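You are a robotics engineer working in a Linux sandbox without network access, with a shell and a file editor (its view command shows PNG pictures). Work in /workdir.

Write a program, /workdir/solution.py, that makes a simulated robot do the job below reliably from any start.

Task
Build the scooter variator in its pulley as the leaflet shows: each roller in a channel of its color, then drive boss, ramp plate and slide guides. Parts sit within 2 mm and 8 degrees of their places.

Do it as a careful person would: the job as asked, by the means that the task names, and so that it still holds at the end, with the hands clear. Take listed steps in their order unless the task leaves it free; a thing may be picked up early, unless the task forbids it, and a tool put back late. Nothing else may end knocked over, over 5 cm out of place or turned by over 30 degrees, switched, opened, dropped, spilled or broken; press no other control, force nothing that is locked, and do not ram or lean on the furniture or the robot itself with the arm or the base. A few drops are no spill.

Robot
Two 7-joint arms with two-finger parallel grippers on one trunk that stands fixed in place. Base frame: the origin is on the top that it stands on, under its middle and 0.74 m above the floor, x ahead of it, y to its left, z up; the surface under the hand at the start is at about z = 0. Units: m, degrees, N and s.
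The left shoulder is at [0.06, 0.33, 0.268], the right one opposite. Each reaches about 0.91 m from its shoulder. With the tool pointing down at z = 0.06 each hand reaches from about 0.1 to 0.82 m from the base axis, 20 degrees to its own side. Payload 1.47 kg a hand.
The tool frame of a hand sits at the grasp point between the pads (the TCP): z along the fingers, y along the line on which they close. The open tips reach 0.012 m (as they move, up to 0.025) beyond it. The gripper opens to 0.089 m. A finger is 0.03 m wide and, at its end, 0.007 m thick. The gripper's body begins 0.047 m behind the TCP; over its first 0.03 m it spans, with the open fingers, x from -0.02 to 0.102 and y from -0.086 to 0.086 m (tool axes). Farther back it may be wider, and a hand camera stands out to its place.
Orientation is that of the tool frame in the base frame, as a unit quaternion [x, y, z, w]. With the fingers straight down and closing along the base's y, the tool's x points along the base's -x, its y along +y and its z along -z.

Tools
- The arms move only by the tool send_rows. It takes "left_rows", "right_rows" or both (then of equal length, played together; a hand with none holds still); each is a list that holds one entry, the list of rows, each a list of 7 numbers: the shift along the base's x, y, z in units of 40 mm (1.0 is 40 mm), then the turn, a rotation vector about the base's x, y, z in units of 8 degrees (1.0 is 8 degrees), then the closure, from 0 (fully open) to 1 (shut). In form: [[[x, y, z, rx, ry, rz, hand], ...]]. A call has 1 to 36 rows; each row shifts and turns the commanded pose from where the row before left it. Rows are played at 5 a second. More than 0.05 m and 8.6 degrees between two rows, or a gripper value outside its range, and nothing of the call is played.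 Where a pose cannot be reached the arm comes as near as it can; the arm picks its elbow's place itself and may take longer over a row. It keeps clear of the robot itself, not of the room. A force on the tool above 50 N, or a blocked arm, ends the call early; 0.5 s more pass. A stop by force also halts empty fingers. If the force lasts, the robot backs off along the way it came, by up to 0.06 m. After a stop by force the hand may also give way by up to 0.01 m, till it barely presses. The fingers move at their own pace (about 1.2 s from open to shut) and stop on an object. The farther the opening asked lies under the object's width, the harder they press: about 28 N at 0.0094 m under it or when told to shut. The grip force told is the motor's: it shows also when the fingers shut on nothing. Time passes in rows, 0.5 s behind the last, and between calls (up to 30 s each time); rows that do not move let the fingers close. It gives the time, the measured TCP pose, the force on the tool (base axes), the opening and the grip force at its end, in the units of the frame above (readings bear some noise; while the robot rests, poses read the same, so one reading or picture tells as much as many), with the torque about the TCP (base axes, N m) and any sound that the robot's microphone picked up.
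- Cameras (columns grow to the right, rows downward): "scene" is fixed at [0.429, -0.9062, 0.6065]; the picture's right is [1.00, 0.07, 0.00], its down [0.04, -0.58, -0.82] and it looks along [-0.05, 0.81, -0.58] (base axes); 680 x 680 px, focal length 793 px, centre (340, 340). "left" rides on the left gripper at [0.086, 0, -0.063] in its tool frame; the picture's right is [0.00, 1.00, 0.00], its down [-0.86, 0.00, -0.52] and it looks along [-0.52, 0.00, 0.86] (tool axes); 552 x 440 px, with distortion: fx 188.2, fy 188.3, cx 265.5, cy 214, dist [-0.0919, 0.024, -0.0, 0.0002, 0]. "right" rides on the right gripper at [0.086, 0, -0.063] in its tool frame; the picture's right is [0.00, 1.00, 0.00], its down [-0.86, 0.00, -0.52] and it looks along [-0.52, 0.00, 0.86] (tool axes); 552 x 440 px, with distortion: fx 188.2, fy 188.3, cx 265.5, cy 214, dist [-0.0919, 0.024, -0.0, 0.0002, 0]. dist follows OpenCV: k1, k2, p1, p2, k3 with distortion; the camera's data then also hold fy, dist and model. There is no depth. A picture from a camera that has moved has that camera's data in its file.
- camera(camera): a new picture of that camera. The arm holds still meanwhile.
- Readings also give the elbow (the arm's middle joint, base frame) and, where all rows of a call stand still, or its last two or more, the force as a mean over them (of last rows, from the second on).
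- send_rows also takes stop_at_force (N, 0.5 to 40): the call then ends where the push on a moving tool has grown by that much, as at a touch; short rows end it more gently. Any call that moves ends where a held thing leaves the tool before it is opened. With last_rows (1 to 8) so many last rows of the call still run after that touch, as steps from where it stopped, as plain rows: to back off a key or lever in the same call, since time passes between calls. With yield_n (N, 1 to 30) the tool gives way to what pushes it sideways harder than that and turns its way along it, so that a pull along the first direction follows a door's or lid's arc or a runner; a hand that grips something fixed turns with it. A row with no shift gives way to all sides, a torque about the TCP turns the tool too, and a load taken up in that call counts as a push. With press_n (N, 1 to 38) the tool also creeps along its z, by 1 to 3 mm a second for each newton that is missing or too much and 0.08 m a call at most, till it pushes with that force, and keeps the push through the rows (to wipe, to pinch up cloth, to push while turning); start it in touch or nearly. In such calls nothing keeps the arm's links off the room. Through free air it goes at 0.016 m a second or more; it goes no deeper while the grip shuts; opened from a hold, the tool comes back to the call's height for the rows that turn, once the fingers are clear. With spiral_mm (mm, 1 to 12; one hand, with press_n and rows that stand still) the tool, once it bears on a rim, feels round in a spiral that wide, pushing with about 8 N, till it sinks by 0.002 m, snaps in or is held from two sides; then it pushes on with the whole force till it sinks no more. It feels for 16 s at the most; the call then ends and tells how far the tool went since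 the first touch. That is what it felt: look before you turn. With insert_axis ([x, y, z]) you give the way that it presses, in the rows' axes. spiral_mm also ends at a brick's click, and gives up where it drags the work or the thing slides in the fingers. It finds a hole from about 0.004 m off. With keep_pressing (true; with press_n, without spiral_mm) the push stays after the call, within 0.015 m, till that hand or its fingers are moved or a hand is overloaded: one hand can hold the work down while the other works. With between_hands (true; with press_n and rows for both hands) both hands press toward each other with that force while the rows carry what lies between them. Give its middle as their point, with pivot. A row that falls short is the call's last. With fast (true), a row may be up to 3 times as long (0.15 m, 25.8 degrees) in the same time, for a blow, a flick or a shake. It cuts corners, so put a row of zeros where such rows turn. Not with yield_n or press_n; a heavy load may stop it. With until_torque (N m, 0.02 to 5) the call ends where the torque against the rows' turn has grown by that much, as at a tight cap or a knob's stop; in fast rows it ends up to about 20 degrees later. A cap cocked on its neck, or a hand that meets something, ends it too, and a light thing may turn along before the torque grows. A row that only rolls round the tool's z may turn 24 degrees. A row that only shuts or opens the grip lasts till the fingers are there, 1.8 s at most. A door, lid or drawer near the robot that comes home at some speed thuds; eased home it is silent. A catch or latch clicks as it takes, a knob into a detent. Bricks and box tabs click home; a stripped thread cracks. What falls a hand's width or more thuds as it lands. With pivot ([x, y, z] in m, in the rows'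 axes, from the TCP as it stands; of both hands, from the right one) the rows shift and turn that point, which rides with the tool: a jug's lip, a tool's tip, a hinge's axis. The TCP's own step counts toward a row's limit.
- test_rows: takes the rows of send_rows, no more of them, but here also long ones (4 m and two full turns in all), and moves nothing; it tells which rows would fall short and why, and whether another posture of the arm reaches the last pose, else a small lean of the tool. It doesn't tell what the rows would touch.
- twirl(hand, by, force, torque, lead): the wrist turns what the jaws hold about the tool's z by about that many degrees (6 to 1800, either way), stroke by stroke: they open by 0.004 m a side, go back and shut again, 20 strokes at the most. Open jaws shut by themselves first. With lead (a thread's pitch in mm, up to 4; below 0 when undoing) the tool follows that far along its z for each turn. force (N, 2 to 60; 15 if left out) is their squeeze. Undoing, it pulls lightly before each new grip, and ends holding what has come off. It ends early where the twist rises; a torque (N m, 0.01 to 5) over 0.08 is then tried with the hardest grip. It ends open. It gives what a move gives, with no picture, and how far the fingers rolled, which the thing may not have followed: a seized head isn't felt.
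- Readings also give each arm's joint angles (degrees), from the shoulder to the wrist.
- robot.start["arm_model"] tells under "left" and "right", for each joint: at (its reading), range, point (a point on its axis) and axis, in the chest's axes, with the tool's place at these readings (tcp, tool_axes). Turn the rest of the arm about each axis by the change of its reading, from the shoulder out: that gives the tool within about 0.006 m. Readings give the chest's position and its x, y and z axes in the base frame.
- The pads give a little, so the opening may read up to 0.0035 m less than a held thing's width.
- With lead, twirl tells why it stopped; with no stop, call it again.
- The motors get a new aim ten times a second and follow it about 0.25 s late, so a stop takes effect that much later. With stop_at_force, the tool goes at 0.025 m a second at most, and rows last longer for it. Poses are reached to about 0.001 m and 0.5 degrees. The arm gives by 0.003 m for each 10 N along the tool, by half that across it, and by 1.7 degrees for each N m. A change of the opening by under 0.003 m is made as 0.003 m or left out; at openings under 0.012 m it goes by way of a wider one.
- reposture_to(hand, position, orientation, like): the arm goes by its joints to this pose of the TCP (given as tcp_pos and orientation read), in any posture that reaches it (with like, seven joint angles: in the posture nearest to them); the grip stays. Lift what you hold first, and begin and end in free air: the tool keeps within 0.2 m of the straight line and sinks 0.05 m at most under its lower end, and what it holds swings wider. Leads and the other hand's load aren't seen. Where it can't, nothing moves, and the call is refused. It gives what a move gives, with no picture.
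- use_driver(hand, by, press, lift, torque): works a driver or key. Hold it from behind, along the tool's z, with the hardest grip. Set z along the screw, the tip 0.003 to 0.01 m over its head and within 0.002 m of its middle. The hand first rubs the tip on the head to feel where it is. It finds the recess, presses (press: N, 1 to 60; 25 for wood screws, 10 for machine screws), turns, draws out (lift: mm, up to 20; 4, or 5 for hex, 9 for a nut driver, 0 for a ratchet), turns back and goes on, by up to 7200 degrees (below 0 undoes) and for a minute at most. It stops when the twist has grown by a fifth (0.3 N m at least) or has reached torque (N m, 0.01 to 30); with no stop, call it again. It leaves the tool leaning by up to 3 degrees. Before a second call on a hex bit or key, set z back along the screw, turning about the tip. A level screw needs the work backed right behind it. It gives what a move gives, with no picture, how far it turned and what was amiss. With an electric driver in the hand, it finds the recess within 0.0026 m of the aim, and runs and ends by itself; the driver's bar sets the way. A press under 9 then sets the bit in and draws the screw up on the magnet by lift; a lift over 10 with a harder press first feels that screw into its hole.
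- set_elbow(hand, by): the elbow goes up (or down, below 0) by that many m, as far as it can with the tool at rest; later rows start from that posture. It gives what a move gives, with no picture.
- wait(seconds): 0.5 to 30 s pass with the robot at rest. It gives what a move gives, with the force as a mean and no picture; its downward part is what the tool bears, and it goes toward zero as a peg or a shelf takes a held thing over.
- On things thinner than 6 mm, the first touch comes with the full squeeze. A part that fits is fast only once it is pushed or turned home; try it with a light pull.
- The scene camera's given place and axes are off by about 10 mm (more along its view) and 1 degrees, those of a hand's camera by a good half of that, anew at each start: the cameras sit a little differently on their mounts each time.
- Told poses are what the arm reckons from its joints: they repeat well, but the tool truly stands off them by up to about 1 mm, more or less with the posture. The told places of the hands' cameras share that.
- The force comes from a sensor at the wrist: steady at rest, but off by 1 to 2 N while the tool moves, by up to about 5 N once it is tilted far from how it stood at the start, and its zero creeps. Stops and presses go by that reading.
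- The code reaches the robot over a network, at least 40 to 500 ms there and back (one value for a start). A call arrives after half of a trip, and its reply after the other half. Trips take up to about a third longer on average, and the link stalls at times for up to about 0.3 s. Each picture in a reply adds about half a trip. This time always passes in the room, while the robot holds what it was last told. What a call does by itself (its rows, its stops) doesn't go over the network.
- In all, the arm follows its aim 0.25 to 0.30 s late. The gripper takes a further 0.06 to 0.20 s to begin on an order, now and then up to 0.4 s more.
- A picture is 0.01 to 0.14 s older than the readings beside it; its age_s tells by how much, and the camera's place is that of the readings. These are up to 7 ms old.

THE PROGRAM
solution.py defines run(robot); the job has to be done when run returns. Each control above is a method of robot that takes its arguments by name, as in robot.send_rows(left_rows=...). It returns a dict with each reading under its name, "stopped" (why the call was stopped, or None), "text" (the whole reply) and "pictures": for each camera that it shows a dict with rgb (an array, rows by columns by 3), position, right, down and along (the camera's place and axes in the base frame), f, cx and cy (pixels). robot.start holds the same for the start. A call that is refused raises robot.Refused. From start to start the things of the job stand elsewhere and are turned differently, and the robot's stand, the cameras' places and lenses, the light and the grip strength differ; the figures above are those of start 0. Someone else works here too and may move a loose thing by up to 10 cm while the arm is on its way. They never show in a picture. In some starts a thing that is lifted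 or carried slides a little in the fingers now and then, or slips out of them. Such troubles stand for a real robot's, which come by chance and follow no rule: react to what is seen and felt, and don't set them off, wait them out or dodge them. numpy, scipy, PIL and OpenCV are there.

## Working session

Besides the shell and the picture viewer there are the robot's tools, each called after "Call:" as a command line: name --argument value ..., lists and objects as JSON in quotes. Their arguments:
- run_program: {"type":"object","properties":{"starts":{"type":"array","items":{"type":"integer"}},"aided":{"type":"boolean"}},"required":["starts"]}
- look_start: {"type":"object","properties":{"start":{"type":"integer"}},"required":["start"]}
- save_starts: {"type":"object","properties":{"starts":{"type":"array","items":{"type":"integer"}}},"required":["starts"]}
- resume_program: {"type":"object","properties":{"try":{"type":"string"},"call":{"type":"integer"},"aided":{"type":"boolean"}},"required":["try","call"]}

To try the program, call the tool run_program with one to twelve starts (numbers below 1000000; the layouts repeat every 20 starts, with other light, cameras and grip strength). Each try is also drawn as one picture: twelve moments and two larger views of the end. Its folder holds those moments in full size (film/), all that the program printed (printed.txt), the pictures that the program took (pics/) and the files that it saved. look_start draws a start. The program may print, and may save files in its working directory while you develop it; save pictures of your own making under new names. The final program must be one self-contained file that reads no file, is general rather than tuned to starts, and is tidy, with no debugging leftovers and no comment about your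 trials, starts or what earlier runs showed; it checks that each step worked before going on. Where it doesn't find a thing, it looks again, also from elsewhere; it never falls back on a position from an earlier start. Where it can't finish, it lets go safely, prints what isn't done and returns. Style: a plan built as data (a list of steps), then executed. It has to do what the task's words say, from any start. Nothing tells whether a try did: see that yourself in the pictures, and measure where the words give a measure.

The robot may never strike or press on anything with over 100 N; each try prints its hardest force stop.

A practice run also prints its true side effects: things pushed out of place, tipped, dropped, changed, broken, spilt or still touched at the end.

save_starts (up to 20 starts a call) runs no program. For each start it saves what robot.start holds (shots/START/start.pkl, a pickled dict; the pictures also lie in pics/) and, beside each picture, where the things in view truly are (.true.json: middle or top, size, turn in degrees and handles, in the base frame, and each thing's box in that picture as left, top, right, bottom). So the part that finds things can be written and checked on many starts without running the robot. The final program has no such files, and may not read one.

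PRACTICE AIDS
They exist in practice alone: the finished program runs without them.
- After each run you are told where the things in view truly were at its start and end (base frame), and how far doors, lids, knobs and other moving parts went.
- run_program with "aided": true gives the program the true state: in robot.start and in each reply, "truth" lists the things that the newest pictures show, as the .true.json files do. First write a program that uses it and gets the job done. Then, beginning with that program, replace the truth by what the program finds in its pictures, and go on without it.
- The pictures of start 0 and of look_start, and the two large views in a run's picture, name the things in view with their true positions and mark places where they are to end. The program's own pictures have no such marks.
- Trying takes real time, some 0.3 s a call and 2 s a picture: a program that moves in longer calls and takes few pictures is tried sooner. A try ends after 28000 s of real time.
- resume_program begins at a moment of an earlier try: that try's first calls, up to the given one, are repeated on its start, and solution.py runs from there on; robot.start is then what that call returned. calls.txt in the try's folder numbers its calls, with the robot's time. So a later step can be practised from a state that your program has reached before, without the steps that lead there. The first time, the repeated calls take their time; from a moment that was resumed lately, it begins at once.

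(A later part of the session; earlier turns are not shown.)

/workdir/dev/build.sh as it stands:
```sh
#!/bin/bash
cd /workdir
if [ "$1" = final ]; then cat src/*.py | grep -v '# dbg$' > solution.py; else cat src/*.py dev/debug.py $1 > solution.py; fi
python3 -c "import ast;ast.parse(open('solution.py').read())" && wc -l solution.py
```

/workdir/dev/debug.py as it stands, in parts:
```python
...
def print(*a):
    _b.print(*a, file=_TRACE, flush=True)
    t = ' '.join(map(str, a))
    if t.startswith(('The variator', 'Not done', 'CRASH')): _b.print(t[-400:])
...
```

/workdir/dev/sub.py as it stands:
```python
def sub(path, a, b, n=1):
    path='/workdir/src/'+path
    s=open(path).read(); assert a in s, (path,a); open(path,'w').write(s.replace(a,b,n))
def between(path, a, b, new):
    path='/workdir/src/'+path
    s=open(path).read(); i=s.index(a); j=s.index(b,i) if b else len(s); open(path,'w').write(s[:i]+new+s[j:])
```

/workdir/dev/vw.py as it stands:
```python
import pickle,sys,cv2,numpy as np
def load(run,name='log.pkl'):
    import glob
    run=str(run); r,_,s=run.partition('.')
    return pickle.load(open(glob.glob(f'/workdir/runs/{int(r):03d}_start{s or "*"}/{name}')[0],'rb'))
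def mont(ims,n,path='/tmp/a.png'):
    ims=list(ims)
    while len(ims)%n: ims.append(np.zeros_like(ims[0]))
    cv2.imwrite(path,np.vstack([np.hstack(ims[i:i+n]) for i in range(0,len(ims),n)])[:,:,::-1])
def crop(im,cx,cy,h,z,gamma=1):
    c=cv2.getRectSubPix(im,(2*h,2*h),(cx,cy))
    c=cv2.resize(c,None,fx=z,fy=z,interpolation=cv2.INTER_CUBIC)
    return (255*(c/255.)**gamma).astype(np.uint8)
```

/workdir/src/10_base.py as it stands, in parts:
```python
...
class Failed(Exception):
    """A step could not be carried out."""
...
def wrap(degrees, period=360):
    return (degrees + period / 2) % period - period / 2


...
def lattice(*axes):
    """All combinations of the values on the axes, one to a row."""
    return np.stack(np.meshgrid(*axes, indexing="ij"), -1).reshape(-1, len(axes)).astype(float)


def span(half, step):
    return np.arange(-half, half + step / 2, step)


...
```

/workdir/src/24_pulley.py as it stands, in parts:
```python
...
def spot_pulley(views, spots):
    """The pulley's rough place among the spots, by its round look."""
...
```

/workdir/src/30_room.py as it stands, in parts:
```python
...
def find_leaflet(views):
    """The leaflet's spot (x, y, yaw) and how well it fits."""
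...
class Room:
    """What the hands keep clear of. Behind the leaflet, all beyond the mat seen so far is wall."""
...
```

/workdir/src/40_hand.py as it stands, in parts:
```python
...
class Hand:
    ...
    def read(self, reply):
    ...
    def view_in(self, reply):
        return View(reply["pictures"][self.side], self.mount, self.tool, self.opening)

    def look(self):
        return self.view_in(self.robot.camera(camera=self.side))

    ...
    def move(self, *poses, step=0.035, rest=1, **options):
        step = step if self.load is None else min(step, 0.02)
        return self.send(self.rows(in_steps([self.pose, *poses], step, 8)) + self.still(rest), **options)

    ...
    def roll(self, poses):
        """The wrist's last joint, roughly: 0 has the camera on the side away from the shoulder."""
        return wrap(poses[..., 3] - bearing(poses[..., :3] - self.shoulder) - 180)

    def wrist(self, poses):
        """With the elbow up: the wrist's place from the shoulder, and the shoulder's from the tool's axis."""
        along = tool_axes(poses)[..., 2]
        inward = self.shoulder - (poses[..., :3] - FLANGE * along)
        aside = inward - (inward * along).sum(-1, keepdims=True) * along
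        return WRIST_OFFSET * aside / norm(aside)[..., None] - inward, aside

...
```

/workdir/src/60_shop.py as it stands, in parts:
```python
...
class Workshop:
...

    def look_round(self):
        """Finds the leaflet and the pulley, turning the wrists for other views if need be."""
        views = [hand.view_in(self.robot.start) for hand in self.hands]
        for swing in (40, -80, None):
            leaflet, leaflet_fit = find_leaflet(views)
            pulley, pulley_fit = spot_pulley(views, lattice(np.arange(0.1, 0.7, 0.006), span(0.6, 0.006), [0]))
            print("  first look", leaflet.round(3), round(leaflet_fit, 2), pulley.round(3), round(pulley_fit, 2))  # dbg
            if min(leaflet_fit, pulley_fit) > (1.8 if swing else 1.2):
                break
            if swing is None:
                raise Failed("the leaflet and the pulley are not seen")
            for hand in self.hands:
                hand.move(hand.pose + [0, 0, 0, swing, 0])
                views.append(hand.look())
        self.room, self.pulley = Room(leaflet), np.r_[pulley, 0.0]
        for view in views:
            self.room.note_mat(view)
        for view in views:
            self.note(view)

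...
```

```bash
cd /workdir; cat src/30_room.py src/24_pulley.py
```

```text
# ---------------------------------------------------------------- the room

LEAFLET_HALF_WIDTH, LEAFLET_HALF_DEPTH, LEAFLET_HEIGHT, LEAFLET_LEAN = 0.21, 0.0965, 0.265, 0.60


def leaflet_face(across, heights):
    across, z = lattice(across, heights).T
    return np.column_stack([across, z * LEAFLET_LEAN - LEAFLET_HALF_DEPTH, z])


def find_leaflet(views):
    """The leaflet's spot (x, y, yaw) and how well it fits."""
    def pattern(gap):
        across, heights = span(0.2, 0.04), np.linspace(0.03, 0.23, 4)
        inner, outer = LEAFLET_HALF_WIDTH - gap, LEAFLET_HALF_WIDTH + gap
        front = leaflet_face(across, [0]) - [0, gap, 0]
        return [(leaflet_face(across, [gap]), "paper", 1), (front, "mat", 1),
                (leaflet_face([-inner, inner], heights), "paper", 1),
                (leaflet_face([-outer, outer], heights), "paper", -1),
                (leaflet_face(across[::2], [LEAFLET_HEIGHT - gap]), "paper", 0.5),
                (leaflet_face(across[::2], [LEAFLET_HEIGHT + gap]), "paper", -0.5)]

    spots = lattice(np.arange(0.3, 0.85, 0.025), span(0.6, 0.025), np.arange(-180, 1, 7.5))
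    spot, score = best_match(views, pattern(0.02), spots)
    for gap, step in ((0.012, 0.008), (0.007, 0.003)):
        near = lattice(span(4 * step, step), span(4 * step, step), span(800 * step, 200 * step))
        spot, score = best_match(views, pattern(gap), spot + near)
    return spot, score


def mat_points(view):
    """Points on the outline of the bare mat, as far as the view shows it clearly."""
    mat = cv2.morphologyEx((view.looks["mat"] > 0.5).astype(np.uint8), cv2.MORPH_OPEN, np.ones((9, 9)))
    count, labels, stats, _ = cv2.connectedComponentsWithStats(mat)
    if count < 2:
        return np.zeros((0, 2))
    rows, columns = np.nonzero((labels == 1 + stats[1:, cv2.CC_STAT_AREA].argmax())[::3, ::3])
    points = view.at_height(np.column_stack([columns, rows]) * 3, 0.0)
    return points[norm(points - view.position) < 2.6 * view.position[2], :2]


SHOULDERS = {"left": np.array([0.06, 0.33, 0.268]), "right": np.array([0.06, -0.33, 0.268])}
ROBOT_POSTS = [(0.06, 0.33, 0.062, 0.33), (0.06, -0.33, 0.062, 0.33), (0.0, 0.0, 0.05, 0.12)]
CLUTTER_DEPTH, CLUTTER_HEIGHT, LEAFLET_MARGIN = 0.17, 0.21, 0.015


class Room:
    """What the hands keep clear of. Behind the leaflet, all beyond the mat seen so far is wall."""

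    def __init__(self, leaflet):
        self.from_leaflet = frame(turn("z", leaflet[2]), [*leaflet[:2], 0])
        self.backward = polar(1, leaflet[2] + 90 + span(9, 3))
        feet = carry(self.from_leaflet, lattice([-LEAFLET_HALF_WIDTH, LEAFLET_HALF_WIDTH], [LEAFLET_HALF_DEPTH], [0]))
        self.depths = (feet @ self.backward.T).max(0)

    def note_mat(self, view):
        self.depths = np.maximum(self.depths, (mat_points(view) @ self.backward[:, :2].T).max(0, initial=-1))

    def wall_gap(self, points):
        return (self.depths - points @ self.backward.T).min(-1)

    def leaflet_gap(self, points):
        across, back, z = np.moveaxis(carry(np.linalg.inv(self.from_leaflet), points), -1, 0)
        face = (z * LEAFLET_LEAN - LEAFLET_HALF_DEPTH - back) / np.hypot(1, LEAFLET_LEAN)
        gaps = np.stack([abs(across) - LEAFLET_HALF_WIDTH, face, z - LEAFLET_HEIGHT], -1)
        return np.where(gaps.max(-1) > 0, norm(gaps.clip(0)), gaps.max(-1))

    def gap(self, points, posts=(), leaflet_margin=LEAFLET_MARGIN):
        """The room to spare round each point. posts are upright cylinders: (x, y, radius, top)."""
        wall, z = self.wall_gap(points), points[..., 2]
        posts = np.array([*ROBOT_POSTS, *posts])
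        beside = norm(points[..., None, :2] - posts[:, :2]) - posts[:, 2]
        return np.minimum.reduce([z, wall - 0.03, np.maximum(wall - CLUTTER_DEPTH, z - CLUTTER_HEIGHT),
                                  self.leaflet_gap(points) - leaflet_margin,
                                  np.maximum(beside, z[..., None] - posts[:, 3]).min(-1)])


# ---------------------------------------------------------------- the pulley

RIM_Z, HUB_Z, FIN_Z = 45.0 * MM, 46.0 * MM, 60.0 * MM
CHANNELS = {"red": (0, 120, 240), "yellow": (60, 180, 300)}
FINS, GUIDE_RADIUS = (30, 150, 270), 46.0 * MM


@dataclass
class Edges:
    """Points at which a warm colour ends, with the ways out of that colour and along its edge."""
    points: np.ndarray
    outward: np.ndarray
    along: np.ndarray

    @classmethod
    def repeated(cls, rows, angles):
        return cls(*(np.vstack([np.array(vectors, float) @ t.T for t in turn("z", angles)]) for vectors in zip(*rows)))

    def find(self, view, where, reach):
        """Where they show, near their expected places: (whether each does, pixels, normals)."""
        points = carry(where, self.points)
        pixels = view.project(points)
        along, outward = (view.project(carry(where, self.points + 1e-4 * way)) - pixels
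                          for way in (self.along, self.outward))
        normals = along[:, ::-1] * [1, -1] / norm(along)[:, None].clip(1e-9)
        normals *= np.sign((normals * outward).sum(1))[:, None]
        offsets = span(reach + 0.75, 0.25)
        line = pixels[:, None] + normals[:, None] * offsets[:, None]
        warmth = view.colours[..., 0] - view.colours[..., 2]
        profile = map_coordinates(warmth, [line[..., 1], line[..., 0]], order=3, prefilter=False)
        fall, offsets = profile[:, :-4] - profile[:, 4:], offsets[2:-2]
        peak = fall[:, 1:-1].argmax(1) + 1
        before, top, after = (fall[np.arange(len(peak)), peak + k] for k in (-1, 0, 1))
        found = offsets[peak] + 0.125 * (before - after) / np.minimum(before - 2 * top + after, -1e-9)
        shows = (top >= np.maximum(before, after)) & (top > 0.05) & (view.sample(view.clear, points) > 0)
        return shows, pixels + normals * found[:, None], normals


def mark_edges(inner, outer, half_width, count):
    """The edges of a colour mark that runs from one (radius, z) to another."""
    inner, outer = (np.array([r, 0, z]) * MM for r, z in (inner, outer))
    radial, across = (outer - inner) / norm(outer - inner), np.array([0, 1.0, 0])
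    for side in (-1, 1):
        for t in np.linspace(0.25, 0.75, count):
            yield inner + t * (outer - inner) + side * half_width * MM * across, side * across, radial
        for t in (-0.55, 0, 0.55):
            yield (outer if side > 0 else inner) + t * half_width * MM * across, side * radial, across


def plate_edges():
    """The edges of the plate's flat top in and between its notches."""
    radial, across = np.eye(3)[:2]
    for side in (-1, 1):
        for r in np.linspace(41.5, 51, 7):
            yield np.array([r, side * NOTCH_HALF_WIDTH, 9]) * MM, -side * across, radial
        for y in (1, 2.3, 3.6):
            yield np.array([NOTCH_END, side * y, 9]) * MM, radial, across
        for angle in side * np.array([8.5, 12.5]), 60 + side * np.array([2.5, 7.5]):
            yield from zip(polar(52.5, angle, 9) * MM, polar(1, angle), polar(1, angle + 90))


MARKS = Edges.repeated([*mark_edges((56.9, 45.0), (60.0, 45.0), 6.05, 2),
                        *mark_edges((36.3, 28.2), (54.2, 34.5), 5.9, 4)], range(0, 360, 60))
PLATE_EDGES = Edges.repeated(list(plate_edges()), (0, 120, 240))


def pulley_frame(spot):
    """spot is (x, y, yaw of a red channel, height offset)."""
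    return frame(turn("z", spot[2]), [spot[0], spot[1], spot[3]])


def hidden_in_pulley(eye, points):
    """Which points the pulley's own rim, hub or walls hide from the eye (in its frame)."""
    ways = (eye - points) / norm(eye - points)[:, None]
    path = points[:, None] + ways[:, None] * np.arange(0.004, 0.04, 0.001)[:, None]
    radius, z = norm(path[..., :2]), path[..., 2]
    aside = abs(radius * np.sin(np.radians(wrap(bearing(path), 60))))
    walls = (abs(aside - 0.0095) < 0.002) & (z < 0.0345 + 0.13 * radius) & (radius < 0.06)
    return (walls | ((z < HUB_Z) & ((radius < 0.021) | (abs(radius - 0.058) < 0.003)))).any(1)


def fit_pulley(views, spots, mount=None, rim_only=False):
    """Refines the pulley's spot, starting from one guess for each view.

    With a mount, that is refined too and set on the views. Returns (spot, mount, the number
    of edges per view that agree)."""
    spot, calibrating = np.mean(spots, 0), mount is not None
    scale = np.array([MM, MM, 1, MM] + [MM, MM, MM, 1, 1, 1] * calibrating)
    origin = np.r_[spot[:3], 0, np.zeros(6 * calibrating)]
    leeway = np.array([50, 50, 50, 0.01 if calibrating else 1.0] + [10, 10, 10, 2, 2, 2] * calibrating)
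    values = (np.r_[spot, mount if calibrating else []] - origin) / scale
    on_rim = MARKS.points[:, 2] > RIM_Z - MM

    def errors(values):
        now = origin + values * scale
        points = carry(pulley_frame(now[:4]), MARKS.points)
        result = []
        for view, (shows, pixels, normals) in zip(views, edges):
            if calibrating:
                view.set_mount(now[4:])
            result.append(((view.project(points) - pixels) * normals).sum(1)[shows])
        return np.concatenate(result + [0.3 * values / leeway])

    for reach in (2.5, 1.5, 1.25):
        edges = [MARKS.find(view, pulley_frame(guess), reach) for view, guess in zip(views, spots)]
        for view, guess, (shows, _, _) in zip(views, spots, edges):
            eye = carry(np.linalg.inv(pulley_frame(guess)), view.position)
            shows &= on_rim if rim_only else on_rim | ~hidden_in_pulley(eye, MARKS.points)
        values = least_squares(errors, values, loss="soft_l1", f_scale=0.15).x
        agreeing = (abs(errors(values)[:-len(values)]) < 0.5).sum() / len(views)
        now = origin + values * scale
        spots = [now[:4]] * len(views)
    return now[:4], now[4:], agreeing


def fit_plate(view, where):
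    """Refines the frame of a level plate by its notches. Returns it and how many edges agree."""
    eye = carry(np.linalg.inv(where), view.position)
    wall_shows = ((eye - PLATE_EDGES.points) * PLATE_EDGES.outward).sum(1) > 0
    edges = replace(PLATE_EDGES, points=PLATE_EDGES.points - 0.0025 * UP * wall_shows[:, None])

    def moved(values):
        return where @ frame(turn("z", values[2]), [values[0] * MM, values[1] * MM, 0])

    def errors(values):
        misses = ((view.project(carry(moved(values), edges.points)) - pixels) * normals).sum(1)
        return np.r_[misses[shows], values / 30]

    fits = []
    for yaw in (0, -5, 5):
        values = np.array([0.0, 0.0, yaw])
        for reach in (5, 2.5, 1.5):
            shows, pixels, normals = edges.find(view, moved(values), reach)
            values = least_squares(errors, values, loss="soft_l1", f_scale=0.2).x
        fits.append((moved(values), (abs(errors(values)[:-3]) < 0.6).sum()))
    return max(fits, key=lambda fit: fit[1])


def notch_offsets(spot, plate):
    """For each fin, how far the plate's notch lies from its place there: (outward, sideways)."""
    notches = carry(np.linalg.inv(pulley_frame(spot)) @ plate, polar(GUIDE_RADIUS, (0, 120, 240)))
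    offsets = {fin: (notches @ turn("z", fin))[:, :2] - [GUIDE_RADIUS, 0] for fin in FINS}
    return {fin: min(three, key=norm) for fin, three in offsets.items()}


def marks_pattern(rim_only=False):
    pattern = []
    for colour, angles in CHANNELS.items():
        turns = [turn("z", angle).T for angle in angles]
        rim = np.vstack([polar(58.4 * MM, [-3.5, 0, 3.5], RIM_Z) @ t for t in turns])
        floor = np.array([(r, y, 0.0155 + 0.35 * r) for r, y in lattice([0.039, 0.045, 0.051], [-0.004, 0.004])])
        material = "gold" if colour == "yellow" else colour
        pattern.append((rim, material, 1))
        if not rim_only:
            pattern.append((np.vstack([floor @ t for t in turns]), material, 1))
    return pattern


def spot_pulley(views, spots):
    """The pulley's rough place among the spots, by its round look."""
    pattern = [(ring(0.005, 0.04, 5), "dark", 1), (ring(0.045, 0.032, 24), "red", 3),
               (ring(0.045, 0.032, 24), "gold", 1), (ring(0.028, 0.035, 12), "grey", 1),
               (ring(0.05, 0.04, 16), "mat", -1), (ring(0.073, 0.008, 16), "dark", 1),
               (ring(0.11, 0.0, 16), "mat", 1), (ring(0.028, 0.035, 12), "gold", -2)]
    return best_match(views, pattern, spots)


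def match_marks(view, centre, reach, yaws, rim_only=False, heights=(0.0,)):
    """The spot near centre at which the colour marks fit the view best, and how well."""
    found = []
    for height in heights:
        pattern = [(points + height * UP, *rest) for points, *rest in marks_pattern(rim_only)]
        spots = lattice(span(reach, 0.002), span(reach, 0.002), yaws) + [*centre[:2], 0]
        spot, _ = best_match([view], pattern, spots)
        spots = spot + lattice(span(0.002, 0.0005), span(0.002, 0.0005), span(3, 0.75))
        spot, score = best_match([view], pattern, spots)
        found.append((np.r_[spot, height], score / len(pattern)))
    return max(found, key=lambda option: option[1])
```

```bash
cd /workdir; grep -h "first look" runs/0[123]*/trace.txt | cut -c1-90 | sort | uniq | head -70; cat src/20_view.py
```

```text
  first look [   0.492   -0.047 -132.4  ] 3.17 [0.358 0.222 0.   ] 3.02
  first look [   0.494   -0.053 -132.6  ] 3.22 [0.364 0.204 0.   ] 3.7
  first look [   0.505    0.017 -134.   ] 3.18 [0.352 0.282 0.   ] 3.53
  first look [   0.51     0.008 -134.4  ] 3.17 [0.364 0.276 0.   ] 3.75
  first look [   0.564    0.183 -107.   ] 2.93 [0.256 0.144 0.   ] 3.83
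  first look [   0.575    0.16  -101.3  ] 2.62 [0.25  0.144 0.   ] 3.85
  first look [   0.631    0.023 -145.9  ] 2.87 [0.352 0.21  0.   ] 3.69
  first look [   0.638    0.021 -145.   ] 2.78 [0.352 0.204 0.   ] 3.31
  first look [   0.639    0.07  -135.6  ] 2.37 [0.358 0.21  0.   ] 3.74
  first look [  0.452  -0.108 -47.6  ] 2.68 [ 0.352 -0.288  0.   ] 3.47
  first look [  0.497   0.047 -88.2  ] 3.18 [0.202 0.144 0.   ] 4.0
  first look [  0.517   0.003 -85.1  ] 3.18 [0.202 0.102 0.   ] 3.96
  first look [  0.52    0.031 -93.2  ] 2.9 [0.184 0.108 0.   ] 3.59
  first look [  0.52    0.033 -93.2  ] 3.03 [0.232 0.132 0.   ] 1.74
  first look [  0.528   0.016 -80.7  ] 2.92 [0.208 0.096 0.   ] 3.93
  first look [  0.531   0.027 -92.8  ] 2.79 [0.208 0.102 0.   ] 4.02
  first look [  0.536  -0.025 -39.1  ] 2.47 [ 0.358 -0.21   0.   ] 3.63
  first look [  0.541  -0.022 -37.3  ] 2.75 [ 0.352 -0.198  0.   ] 3.31
  first look [  0.573   0.092 -90.   ] 3.08 [0.25  0.144 0.   ] 3.76
  first look [  0.58    0.164 -97.9  ] 2.78 [0.262 0.144 0.   ] 3.25
  first look [  0.583   0.095 -94.   ] 2.56 [0.244 0.102 0.   ] 3.76
  first look [  0.589   0.078 -81.9  ] 2.27 [0.274 0.084 0.   ] 2.07
  first look [  0.597   0.223 -74.4  ] 2.24 [0.298 0.156 0.   ] 3.11
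  first look [  0.606  -0.106 -50.1  ] 2.89 [ 0.346 -0.282  0.   ] 3.18
  first look [  0.613   0.085 -90.2  ] 2.59 [0.304 0.138 0.   ] 3.93
  first look [  0.624  -0.005 -44.4  ] 2.84 [ 0.358 -0.204  0.   ] 3.72
  first look [  0.625  -0.008 -44.8  ] 2.68 [ 0.358 -0.21   0.   ] 3.88
# ---------------------------------------------------------------- pictures

MAT_COLOUR = np.array([0.80, 1.0, 0.83], np.float32)


def ramp(value, zero, one):
    return np.clip((value - zero) / (one - zero), 0, 1)


def finger_reach(opening):
    """How far the finger tips stand out beyond the TCP."""
    return 0.0255 - 0.0135 * (opening / 0.089) ** 3


class View:
    """A hand camera's picture. mount is the camera's shift and turn from its told place."""

    def __init__(self, picture, mount, tool=None, opening=None):
        self.picture, self.tool, self.opening = picture, tool, opening
        self.size = np.array(picture["rgb"].shape[1::-1])
        self.focal = np.array([picture["f"], picture.get("fy", picture["f"])])
        self.centre = np.array([picture["cx"], picture["cy"]])
        self.lens = np.array(picture.get("dist", np.zeros(5)), float)
        self.set_mount(mount)

    def set_mount(self, mount):
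        told = np.column_stack([self.picture[name] for name in ("right", "down", "along")])
        told = Rotation.from_matrix(told)
        self.position = self.picture["position"] + told.apply(mount[:3])
        self.axes = (told * Rotation.from_rotvec(mount[3:], degrees=True)).as_matrix()

    def project(self, points):
        local = (points - self.position) @ self.axes
        depth = np.maximum(local[..., 2], 1e-3)
        x, y = local[..., 0] / depth, local[..., 1] / depth
        k1, k2, p1, p2, k3 = self.lens
        r2 = np.minimum(x * x + y * y, 9.0)
        scale = 1 + r2 * (k1 + r2 * (k2 + r2 * k3))
        bent = np.stack([x * scale + 2 * p1 * x * y + p2 * (r2 + 2 * x * x),
                         y * scale + 2 * p2 * x * y + p1 * (r2 + 2 * y * y)], -1)
        return bent * self.focal + self.centre

    def rays(self, pixels):
        pixels = np.asarray(pixels, float)
        flat = ((pixels - self.centre) / self.focal).reshape(-1, 1, 2)
        flat = cv2.undistortPointsIter(flat, np.eye(3), self.lens, None, None, (3, 20, 1e-8))
        rays = np.column_stack([flat[:, 0], np.ones(len(flat))]) @ self.axes.T
        return (rays / norm(rays)[:, None]).reshape(pixels.shape[:-1] + (3,))

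    def at_height(self, pixels, z):
        rays = self.rays(pixels)
        return self.position + rays * (z - self.position[2]) / np.minimum(rays[..., 2:], -1e-3)

    def sample(self, image, points):
        """The image's values where the points show; nan outside the picture."""
        pixels = np.rint(self.project(points))
        inside = ((pixels >= 0) & (pixels < self.size)).all(-1)
        pixels = np.clip(pixels, 0, self.size - 1).astype(int)
        return np.where(inside, image[pixels[..., 1], pixels[..., 0]], np.nan)

    def shows(self, material, points):
        """How much the points look like the material; nan where they are not seen."""
        return self.sample(np.where(self.clear, self.looks[material], np.nan), points)

    @cached_property
    def clear(self):
        """Where the hand's own fingers and body do not show."""
        clear = np.ones(self.size[::-1], np.uint8)
        clear[int(0.75 * self.size[1]):] = 0
        if self.tool is not None:
            pad, tip = self.opening / 2, finger_reach(self.opening)
            for side in (-1, 1):
                finger = [(x, side * y, z) for x in (-0.0165, 0.0165) for y, z in (
                    (pad - 0.0008, tip + 0.001), (pad + 0.009, tip + 0.001), (pad + 0.016, tip - 0.035),
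                    (pad - 0.0008, -0.05), (pad + 0.05, -0.05))]
                cv2.fillConvexPoly(clear, cv2.convexHull(np.int32(self.project(carry(self.tool, finger)))), 0)
        return clear > 0

    @cached_property
    def colours(self):
        """The picture, balanced on the green mat, whose brightness becomes 1."""
        rgb = self.picture["rgb"].astype(np.float32)
        red, green, blue = np.moveaxis(cv2.blur(rgb, (5, 5)), -1, 0)
        greenish = (green > 1.1 * red) & (green > blue) & (green < 1.6 * np.minimum(red, blue))
        if greenish.mean() < 0.01:
            return rgb / max(float(np.median(rgb)), 1.0)
        return rgb * (MAT_COLOUR / np.median(rgb[greenish], axis=0).clip(1))

    @cached_property
    def tints(self):
        """Greenness and, weakly, brightness: an image that shadows change little."""
        logs = np.log(cv2.GaussianBlur(self.colours, (0, 0), 0.5) + 0.15)
        return logs @ np.float32([[-2, 0.2], [4, 0.2], [-2, 0.2]])

    @cached_property
    def looks(self):
        """For each material, how much each pixel looks like it (0 to 1)."""
        red, green, blue = np.moveaxis(cv2.GaussianBlur(self.colours, (0, 0), 0.8) + 0.02, -1, 0)
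        r, b = red / green, blue / green
        neutral = ramp(np.minimum(r, b), 0.80, 0.88) * ramp(np.maximum(r, b), 0.88, 0.95) \
            * ramp(np.maximum(r, b), 1.25, 1.15)
        mat = ramp(np.maximum(r, b), 0.97, 0.90) * ramp(np.minimum(r, b), 0.60, 0.68) * ramp(green, 0.25, 0.35)
        gold = ramp(b, 0.62, 0.48) * ramp(r, 1.55, 1.42) * ramp(r, 0.9, 1.05)
        return {
            "mat": mat,
            "gold": gold,
            "steel": (1 - mat) * ramp(r - b, 0.45, 0.3),
            "paper": neutral * ramp(green, 0.55, 0.8),
            "grey": neutral * ramp(green, 0.35, 0.55),
            "dark": ramp(np.maximum(red, green), 0.62, 0.42) * (1 - gold),
            "red": ramp(r, 1.7, 2.3) * ramp(red, 0.3, 0.45) * ramp(b, 0.55, 0.7),
            "yellow": ramp(b, 0.42, 0.28) * ramp(r, 1.55, 1.42) * ramp(r, 0.9, 1.05),
        }


def match(views, pattern, spots):
    """How well a pattern of (points, material, weight) fits the views at each spot."""
    total = np.zeros(len(spots))
    for points, material, weight in pattern:
        points = placed(points, spots)
        values = np.array([view.sample(view.looks[material], points) for view in views])
        seen = np.isfinite(values).sum((0, 2))
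        total += weight * np.nansum(values, (0, 2)) / np.maximum(seen, values.shape[2])
    return total


def best_match(views, pattern, spots):
    scores = np.concatenate([match(views, pattern, spots[i:i + 4000]) for i in range(0, len(spots), 4000)])
    return spots[scores.argmax()], scores.max()
```

```bash
cd /workdir; python3 - <<'E'
exec(open('dev/sub.py').read())
between('60_shop.py','    def look_round(self):','        self.room, self.pulley = Room(leaflet)','''    def look_round(self):
        """Finds the leaflet and the pulley, while the wrists unwind for one view after another."""
        views = [hand.view_in(self.robot.start) for hand in self.hands]
        swings = [-np.copysign(45, hand.winding()) for hand in self.hands]
        for _ in range(4):
            for hand, swing in zip(self.hands, swings):
                hand.move(hand.pose + [0, 0, 0, swing, 0])
                views.append(hand.look())
            leaflet, leaflet_fit = find_leaflet(views)
            pulley, pulley_fit = spot_pulley(views, lattice(np.arange(0.1, 0.7, 0.006), span(0.6, 0.006), [0]))
            print("  first look", leaflet.round(3), round(leaflet_fit, 2), pulley.round(3), round(pulley_fit, 2))  # dbg
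            if leaflet_fit > 1.8 and pulley_fit > 2.6:
                break
        if min(leaflet_fit, pulley_fit) < 1.2:
            raise Failed("the leaflet and the pulley are not seen")
''')
sub('40_hand.py','''    def wrist(self, poses):''','''    def winding(self):
        """The present roll; near half a turn, only the joint tells which way round it goes."""
        joint = self.joints[6] * np.sign(self.shoulder[1])
        return joint + wrap(self.roll(self.pose) - joint)

    def wrist(self, poses):''')
E
sed -n '/def look_round/,/def calibrate/p' src/60_shop.py; dev/build.sh
```

```text
    def look_round(self):
        """Finds the leaflet and the pulley, while the wrists unwind for one view after another."""
        views = [hand.view_in(self.robot.start) for hand in self.hands]
        swings = [-np.copysign(45, hand.winding()) for hand in self.hands]
        for _ in range(4):
            for hand, swing in zip(self.hands, swings):
                hand.move(hand.pose + [0, 0, 0, swing, 0])
                views.append(hand.look())
            leaflet, leaflet_fit = find_leaflet(views)
            pulley, pulley_fit = spot_pulley(views, lattice(np.arange(0.1, 0.7, 0.006), span(0.6, 0.006), [0]))
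            print("  first look", leaflet.round(3), round(leaflet_fit, 2), pulley.round(3), round(pulley_fit, 2))  # dbg
            if leaflet_fit > 1.8 and pulley_fit > 2.6:
                break
        if min(leaflet_fit, pulley_fit) < 1.2:
            raise Failed("the leaflet and the pulley are not seen")
        self.room, self.pulley = Room(leaflet), np.r_[pulley, 0.0]
        for view in views:
            self.room.note_mat(view)
        for view in views:
            self.note(view)

    def calibrate(self, hand):
1982 solution.py
```

```bash
cd /workdir; sed -n '/state at call 412/,/state at call 658/p' runs/038_start39/trace.txt | cut -c1-260; sed -n '/state at call 156/,/state at call 230/p' runs/038_start35/trace.txt | cut -c1-200 | head -40
```

```text
    [state at call 412, cpu 50]
    choices [(3.2, [0.15, -0.02], 'left', True), (3.0, [0.04, 0.11], 'right', True), (2.0, [0.04, 0.11], 'left', True)]
    [pic 74 examine]
    [pic 75 examine]
    hypotheses [(0, 0.088), (0, 0.088), (0, 0.142), (1, 0.125), (1, 0.126), (1, 0.178), (1, 0.17)]
    tilted 2.7 0.082
    examined [148.4 -12.9   7.5] 0.2 [148.4 -12.6  -1.3] 167.5 up [0. 0. 1.] 0.088
    choices [(4.7, [0.15, -0.01], 'left', True), (3.9, [0.15, -0.01], 'right', True), (1.0, [0.15, -0.01], 'left', False)]
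    [pic 76 pick]
    again [ 0.  -0.1 -0.8] 0.087 grasp [-192.    0.] 0.017 0.031
    gripped 0.0167 [-0.3  0.1  0.2] [-0.9  0.5  0.1]
    [call 441 STOP] stopped in row 14 (left hand): the held thing left the tool; the commanded pose is now the measured one
slide guide at 150 degrees: the slide guide slipped out of the fingers
    [pic 77 free_hand]
    [pic 78 review] plate r0.0 z55 tilt0 yaw-1; guide r46.0 z56 tilt0 yaw0;
    pulley [-0.25  2.18  0.11 -0.43] 60.0
    [pic 79 guide_sits]
    [pic 80 guide_sits]
    guide 30 [-0.7  0.9] [1.1]
slide guide at 150 degrees
    [state at call 456, cpu 53]
    choices [(4.0, [0.3, 0.08], 'left', True), (3.3, [0.3, 0.08], 'right', True), (3.2, [0.04, 0.11], 'left', True)]
    [pic 81 examine]
    [pic 82 examine]
    hypotheses [(0, 0.093), (0, 0.148), (0, 0.092), (1, 0.123), (1, 0.122), (5, 0.211), (1, 0.122), (1, 0.122)]
    tilted 2.9 0.087
    examined [303.   76.1   7.9] 0.5 [303.   76.7  -2.5] -138.2 up [0. 0. 1.] 0.092
    choices [(4.7, [0.3, 0.08], 'left', True), (4.0, [0.3, 0.08], 'right', True), (0.9, [0.3, 0.08], 'left', False)]
    [pic 83 pick]
    again [0.  0.1 1.1] 0.053 grasp [42.  0.] 0.017 0.031
    gripped 0.0167 [-0.4  0.3 -0.3] [-0.8  0.5  0.1]
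    [pic 84 seat_guide] held [ 1.6 -0.4  0.3] tilt 1
    pulley [ 0.41  0.44 -0.29  0.17] 20.0
    notch 28 -1.0
      on fin False [-0.7 -0.9  8.1] [-0.6 -0.5  0.2]
      against [ 1.7 -0.3  8. ] [-0.4 -0.8 -0.1]
      foot in False [ 0.7 -0.8  3.4] [-0.7  0.1 -0.1]
      home [ 1.  -0.6 -0. ] [-0.5 -0.7  0.1]
    [pic 85 review] plate r0.0 z55 tilt0 yaw0; guide r46.0 z56 tilt0 yaw1; guide r47.1 z56 tilt0 yaw0;
    pulley [-0.88 -1.34 -0.2  -0.1 ] 57.0
    [pic 86 guide_sits]
    [pic 87 guide_sits]
    guide 30 [ 0.3 -0.1] [0.6]
    [pic 88 guide_sits]
    [pic 89 guide_sits]
    guide 150 [-0.3  0.5] [0.8]
slide guide at 270 degrees
    [state at call 504, cpu 56]
    choices [(3.4, [0.04, 0.11], 'left', True), (3.2, [0.04, 0.11], 'right', True), (-0.3, [0.04, 0.11], 'left', False)]
    [pic 90 examine]
    [pic 91 examine]
    hypotheses [(0, 0.085), (0, 0.153), (0, 0.086), (1, 0.127), (1, 0.152), (1, 0.129), (1, 0.152)]
    tilted 5.3 0.081
    examined [ 45.5 111.3   7.7] 0.1 [ 45.6 112.3  -2. ] 163.7 up [0. 0. 1.] 0.085
    choices [(3.7, [0.04, 0.11], 'left', True), (3.4, [0.04, 0.11], 'right', True), (0.2, [0.04, 0.11], 'left', False)]
slide guide at 270 degrees: the left hand finds no way
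slide guide at 270 degrees
    [state at call 513, cpu 59]
    choices [(3.4, [0.04, 0.11], 'right', True), (1.2, [0.04, 0.11], 'left', True), (0.2, [0.04, 0.11], 'left', False)]
    [pic 92 examine]
    [pic 93 examine]
    hypotheses [(0, 0.065), (0, 0.123), (0, 0.063), (1, 0.089), (1, 0.156), (3, 0.188)]
    tilted 1.8 0.064
    examined [ 44.3 109.6   7. ] 0.2 [ 44.1 110.1  -1.1] 163.7 up [0. 0. 1.] 0.063
    choices [(3.9, [0.04, 0.11], 'right', True), (0.6, [0.04, 0.11], 'left', True), (0.4, [0.04, 0.11], 'right', False)]
slide guide at 270 degrees: the right hand finds no way
slide guide at 270 degrees
    [state at call 533, cpu 61]
    choices [(1.4, [0.04, 0.11], 'right', True), (0.6, [0.04, 0.11], 'left', True), (0.4, [0.04, 0.11], 'right', False)]
    [pic 94 examine]
    [pic 95 examine]
    hypotheses [(0, 0.067), (0, 0.128), (0, 0.065), (1, 0.099), (1, 0.169), (1, 0.098), (3, 0.201), (5, 0.207)]
    tilted 0.5 0.066
    examined [ 44.4 109.6   6.9] 0.2 [ 44.  110.1  -0.8] 164.2 up [0. 0. 1.] 0.065
    choices [(1.4, [0.04, 0.11], 'right', True), (0.6, [0.04, 0.11], 'left', True), (0.4, [0.04, 0.11], 'right', False)]
slide guide at 270 degrees: the right hand finds no way
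slide guide at 270 degrees
    [state at call 539, cpu 64]
    choices [(0.6, [0.04, 0.11], 'left', True), (0.4, [0.04, 0.11], 'right', False), (-0.4, [0.04, 0.11], 'left', False)]
    [pic 96 examine]
    [pic 97 examine]
    hypotheses [(0, 0.088), (0, 0.133), (0, 0.088), (1, 0.129), (1, 0.133), (1, 0.131), (1, 0.133)]
    tilted 4.4 0.085
    examined [ 45.7 111.6   8.5] 0.1 [ 45.8 112.2  -1.5] 163.8 up [0. 0. 1.] 0.088
    choices [(1.2, [0.04, 0.11], 'left', True), (0.2, [0.04, 0.11], 'left', False), (-0.2, [0.04, 0.11], 'right', False)]
slide guide at 270 degrees: the left hand finds no way
slide guide at 270 degrees
    [state at call 558, cpu 66]
    choices []
    [pic 98 search]
    [pic 99 search]
    [pic 100 search]
    [pic 101 search]
    [pic 102 search]
    [pic 103 search]
    [pic 104 search]
    [pic 105 search]
    [pic 106 search]
    [pic 107 search]
    [pic 108 search]
    [pic 109 search]
    choices [(0.5, [0.04, 0.11], 'right', False), (-0.2, [0.46, 0.24], 'right', True), (-0.3, [0.52, 0.24], 'left', True)]
    [pic 110 examine]
    [pic 111 examine]
    hypotheses [(0, 0.074), (0, 0.073), (0, 0.159), (1, 0.098), (1, 0.168), (1, 0.097), (1, 0.167), (5, 0.206)]
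    tilted 2.2 0.072
    examined [ 44.  109.7   6.5] 0.3 [ 43.7 109.9  -1.4] 165.4 up [0. 0. 1.] 0.073
    choices [(0.4, [0.04, 0.11], 'right', False), (-0.5, [0.04, 0.11], 'left', False), (-1.1, [0.04, 0.11], 'right', True)]
    [unreach] right [   0.053    0.108    0.031 -194.562  -22.   ] 6 right hand would fall short: row 1, 2, 3, 4, 5, 6 (row 1: the arm would meet the robot's body; short by 0.123 m and 69.0 degrees; another posture of the arm reaches the last pose)
    [pic 112 pick]
    again [ 0.4 -0.2 -0.4] 0.062 grasp [255.   0.] 0.015 0.029
    gripped 0.0152 [ 0.  -0.3 -0. ] [0.5 0.5 0.3]
    set down [  0.154   0.113   0.029 240.      0.   ] [ 0.1  0.4 -0.1]
slide guide at 270 degrees
    [state at call 658, cpu 70]
    [state at call 156, cpu 21]
    choices [(4.0, [0.31, 0.31], 'left', True), (4.0, [0.38, 0.29], 'left', True), (3.2, [0.31, 0.31], 'right', True)]
    [pic 25 examine]
    [pic 26 examine]
    hypotheses [(0, 0.094), (0, 0.094), (0, 0.094), (2, 0.156), (2, 0.139), (2, 0.139), (2, 0.154), (1, 0.208), (2, 0.157)]
    tilted 1.1 0.097
    examined [311.4 309.2  19.8] 0.1 [311.  309.3  20.2] 118.4 up [ 0. -1.  0.] 0.094
    choices [(4.4, [0.31, 0.31], 'left', True), (3.4, [0.31, 0.31], 'right', True), (0.8, [0.31, 0.31], 'left', False)]
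    [pic 27 pick]
    again [ 0.  -0.1  0.6] 0.018 grasp [-242.    0.] 0.015 0.029
    gripped 0.0147 [0.  0.1 0.2] [-0.2 -0.5  0.4]
    [pic 28 seat_straight] held [-0.6  0.3 -0.1] tilt 90
    pulley [ 0.06  0.54 -0.03 -0.08] 57.0
    stopped 2.8 [-0.6  0.4  0.6]
    stopped 2.7 [-0.2  0.2  0.4]
    stopped 2.7 [-0.5  0.   0.4]
    down [ 0.1 -0.7  2.7 -0.1 -0.1] [-0.5  0.   0.4]
yellow roller at 180 degrees: the yellow roller does not go in
    set down [ 0.36   0.02   0.036 30.     0.   ] [ 0.1  0.2 -0.3]
    [pic 29 free_hand]
    [pic 30 review]
    pulley [-0.2  -0.95  0.64  0.23] 128.0
yellow roller at 180 degrees
    [state at call 198, cpu 27]
    choices [(4.4, [0.36, 0.02], 'left', True), (4.0, [0.38, 0.29], 'left', True), (3.8, [0.36, 0.02], 'right', True)]
    [pic 31 examine]
    [pic 32 examine]
    hypotheses [(0, 0.025), (0, 0.025), (0, 0.026), (1, 0.169), (2, 0.208), (2, 0.225), (2, 0.207)]
    tilted 0.7 0.026
    examined [361.5  19.8  10.2] 0.5 [362.   19.9   8.9] 29.0 up [ 0. -1.  0.] 0.025
    choices [(4.5, [0.36, 0.02], 'left', True), (3.7, [0.36, 0.02], 'right', True), (1.0, [0.36, 0.02], 'left', False)]
    [pic 33 pick]
    again [-0.1 -0.   0. ] 0.029 grasp [209.   0.] 0.015 0.029
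    gripped 0.0147 [ 0.  -0.2 -0. ] [ 0.1 -0.4  0.4]
    [pic 34 seat_straight] held [-1.5 -0.  -0.2] tilt 90
    pulley [-0.09  0.83  0.03 -0.22] 108.0
    down [ 0.4  0.6 -0.7  0.1  0. ] [-0.2 -0.4  0.2]
    [pic 35 review]
    pulley [-0.53  0.13 -1.51  0.15] 124.0
yellow roller at 300 degrees
```

```bash
cd /workdir; cat dev/stub.py dev/plan.py dev/ld.py | head -150
```

```text
exec(open('/workdir/dev/ld.py').read())
class Stub:
    class Refused(Exception): pass
    def __init__(s,i): s.start=start(i); s.state=dict(s.start); s.n=0
    def send_rows(s,**k):
        for side in HANDS:
            for row in k.get(side+'_rows',[[]])[0]:
                s.state[side+'_tcp_pos']=np.array(s.state[side+'_tcp_pos'])+0.04*np.array(row[:3])
                s.state[side+'_orientation']=(Rotation.from_rotvec(8*np.array(row[3:6]),degrees=True)*Rotation.from_quat(s.state[side+'_orientation'])).as_quat()
        return dict(s.state,stopped=None)
    def test_rows(s,**k): return dict(text='every row is in reach')
    def camera(s,camera): return s.start
def shop_of(i):
    shop=Workshop(Stub(i)); shop.look_round()
    P=[t for t in truth(i) if t['name']=='variator pulley'][0]
    shop.pulley=np.array([*P['centre'][:2],P['yaw'],0.0])
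    # the mat as the calibration views would show it: the wall is 0.48 behind the pulley
    return shop
exec(open('/workdir/dev/stub.py').read())
import builtins
_p=builtins.print
def where_of(t,kind):
    c=np.array(t['centre'])
    if kind.shape=='roller': return frame(turn('z',t['yaw'])@LYING,c)
    return frame(turn('z',t['yaw']+(30 if kind is PLATE else 0)),c*[1,1,0])
def layout(i):
    globals()['print']=lambda *a,**k:None
    shop=shop_of(i); T=truth(i); shop.parts=[]
    for t in T:
        for k in KINDS:
            if t['name']==k.name: w=where_of(t,k); shop.parts.append(Part(k,carry(w,corners(k.solids)).mean(0),0.0,w))
    R=[t for t in T if t['name'].endswith(' roller')]; rest=([t for t in T if t['name']=='roller rest']+[dict(centre=np.mean([t['centre'] for t in R],0),yaw=R[0]['yaw'])])[0]
    loc=(CELLS-np.array(rest['centre']))@turn('z',rest['yaw'])
    P=[t for t in T if t['name']=='variator pulley'][0]; n=polar(1,[t for t in T if t['name']=='leaflet'][0]['yaw']+90)
    shop.bare=((abs(loc[...,0])>.08)|(abs(loc[...,1])>.048))&((CELLS-P['centre'])@n>-0.25)&(norm((CELLS-P['centre'])[...,:2])<0.4)&(norm((CELLS-P['centre'])[...,:2])>0.08)
    for h in shop.hands: h.calibrated=True
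    out=[]
    for step in PLAN:
        s=''
        for n_ in range(5):
            c=shop.choose(step,[p for p in shop.parts if p.kind is step.kind])
            if not c: s+='NOCHOICE'; break
            part,hand,direct=c; stage='park'
            try:
                shop.take_over(hand); stage='look1'
                shop.look_at(hand,part.position); stage='look2'; shop.look_at(hand,part.position,(0.0,-0.02,-0.05)); stage='grasp'
                G=[g for _,g in shop.grasps(hand,step,part,direct)]
                g=G[shop.travel(hand,[[hand.aloft(g.pose),g.pose] for g in G])]
                hand.move(g.pose); hand.opening=g.width; hand.closure=1.0; hand.read=lambda r,h=hand:(Hand.read(h,dict(r,**{h.side+'_gripper_width':h.opening})))
                hand.load=load_of(part.kind,hand.tool,part.where); shop.parts.remove(part); hand.move(hand.aloft(hand.pose))
                s+=hand.side[0]+('' if not g.pose[4] else '%d'%g.pose[4])
                if direct:
                    stage='seat'; shop.seat_plate=shop.seat_guide=shop.seat_straight=lambda *a:True
                    shop.seat(hand,step); stage='review'; shop.look_at(hand,shop.pulley,[0.055],height=0.11)
                    if step.kind is GUIDE:
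                        stage='guide_sits'; m=shop.seats(step)[0][:3,3]; shop.look_at(hand,m,height=0.11); shop.look_at(hand,m,[0.016],shop.pulley[2]+step.angle+lattice([-90,90],span(15,15)).sum(1),0.11)
                    break
                stage='set_down'; load=hand.load; lg=shop.let_go; W=[]
                shop.let_go=lambda h,sp:(W.append(h.tool@load.where),lg(h,sp))
                shop.set_down(hand,step); shop.let_go=lg
                w=W[0]; w=frame(origin=-carry(w,corners(load.kind.solids))[:,2].min()*UP)@w; shop.parts[-1].where=w; shop.parts[-1].position=carry(w,corners(load.kind.solids)).mean(0); s+='~'+(str((w[:2,3].round(2),bearing(w[:3,0]).round(),w[2,2].round(4))) if len(sys.argv)>2 else '')
            except Failed as e:
                s+='[%s %s %s %s]'%(hand.side[0],stage,direct,part.position[:2].round(2)); part.refused.append((hand.side,direct))
                if stage in('review','guide_sits'): break
                if hand.load: hand.load=None; hand.closure=0; shop.parts.append(part)
        out.append(s)
    _p(i,' '.join(out),flush=True)
for i in eval(sys.argv[1]): layout(i)
import glob,pickle,json,sys,time
import numpy as np
np.set_printoptions(suppress=True,linewidth=200)
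exec(compile(''.join(open(f).read() for f in sorted(glob.glob('/workdir/src/*.py'))),'solution_src','exec'))
sys.path.insert(0,'/workdir/dev')
from vw import *
def truth(i):
    th={}
    for cam in ('scene','left','right'):
        for t in json.load(open(f'/workdir/shots/{i}/pics/000_{cam}.true.json'))['things']: th.setdefault((t['name'],tuple(t['centre'])),t)
    return list(th.values())
def start(i): return pickle.load(open(f'/workdir/shots/{i}/start.pkl','rb'))
def mk(l): return View(l['pic'],l['mount'],l['tool'],l['w'])
def zoom(v,centre,h,z,gamma=.6):
    c=v.project(np.array(centre)); lo=np.round(c).astype(int)-h
    im=cv2.copyMakeBorder(v.picture['rgb'],200,200,200,200,0)[lo[1]+200:lo[1]+200+2*h,lo[0]+200:lo[0]+200+2*h]
    im=(255*(cv2.resize(im,None,fx=z,fy=z,interpolation=cv2.INTER_CUBIC)/255.)**gamma).astype(np.uint8)
    def line(pts,col=(0,255,255),closed=True):
        cv2.polylines(im,[np.int32(((v.project(np.array(pts))-lo+.5)*z-.5)*16)],closed,col,1,cv2.LINE_AA,4)
    return im,line
def outline(v,shape,where,h=25,z=8,gamma=.55,draw=True):
    im,line=zoom(v,carry(where,corners(shape)).mean(0),h,z,gamma)
    if draw:
        for s in shape: line(carry(where,s.upper)); line(carry(where,s.lower),(255,0,255))
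    return im
```

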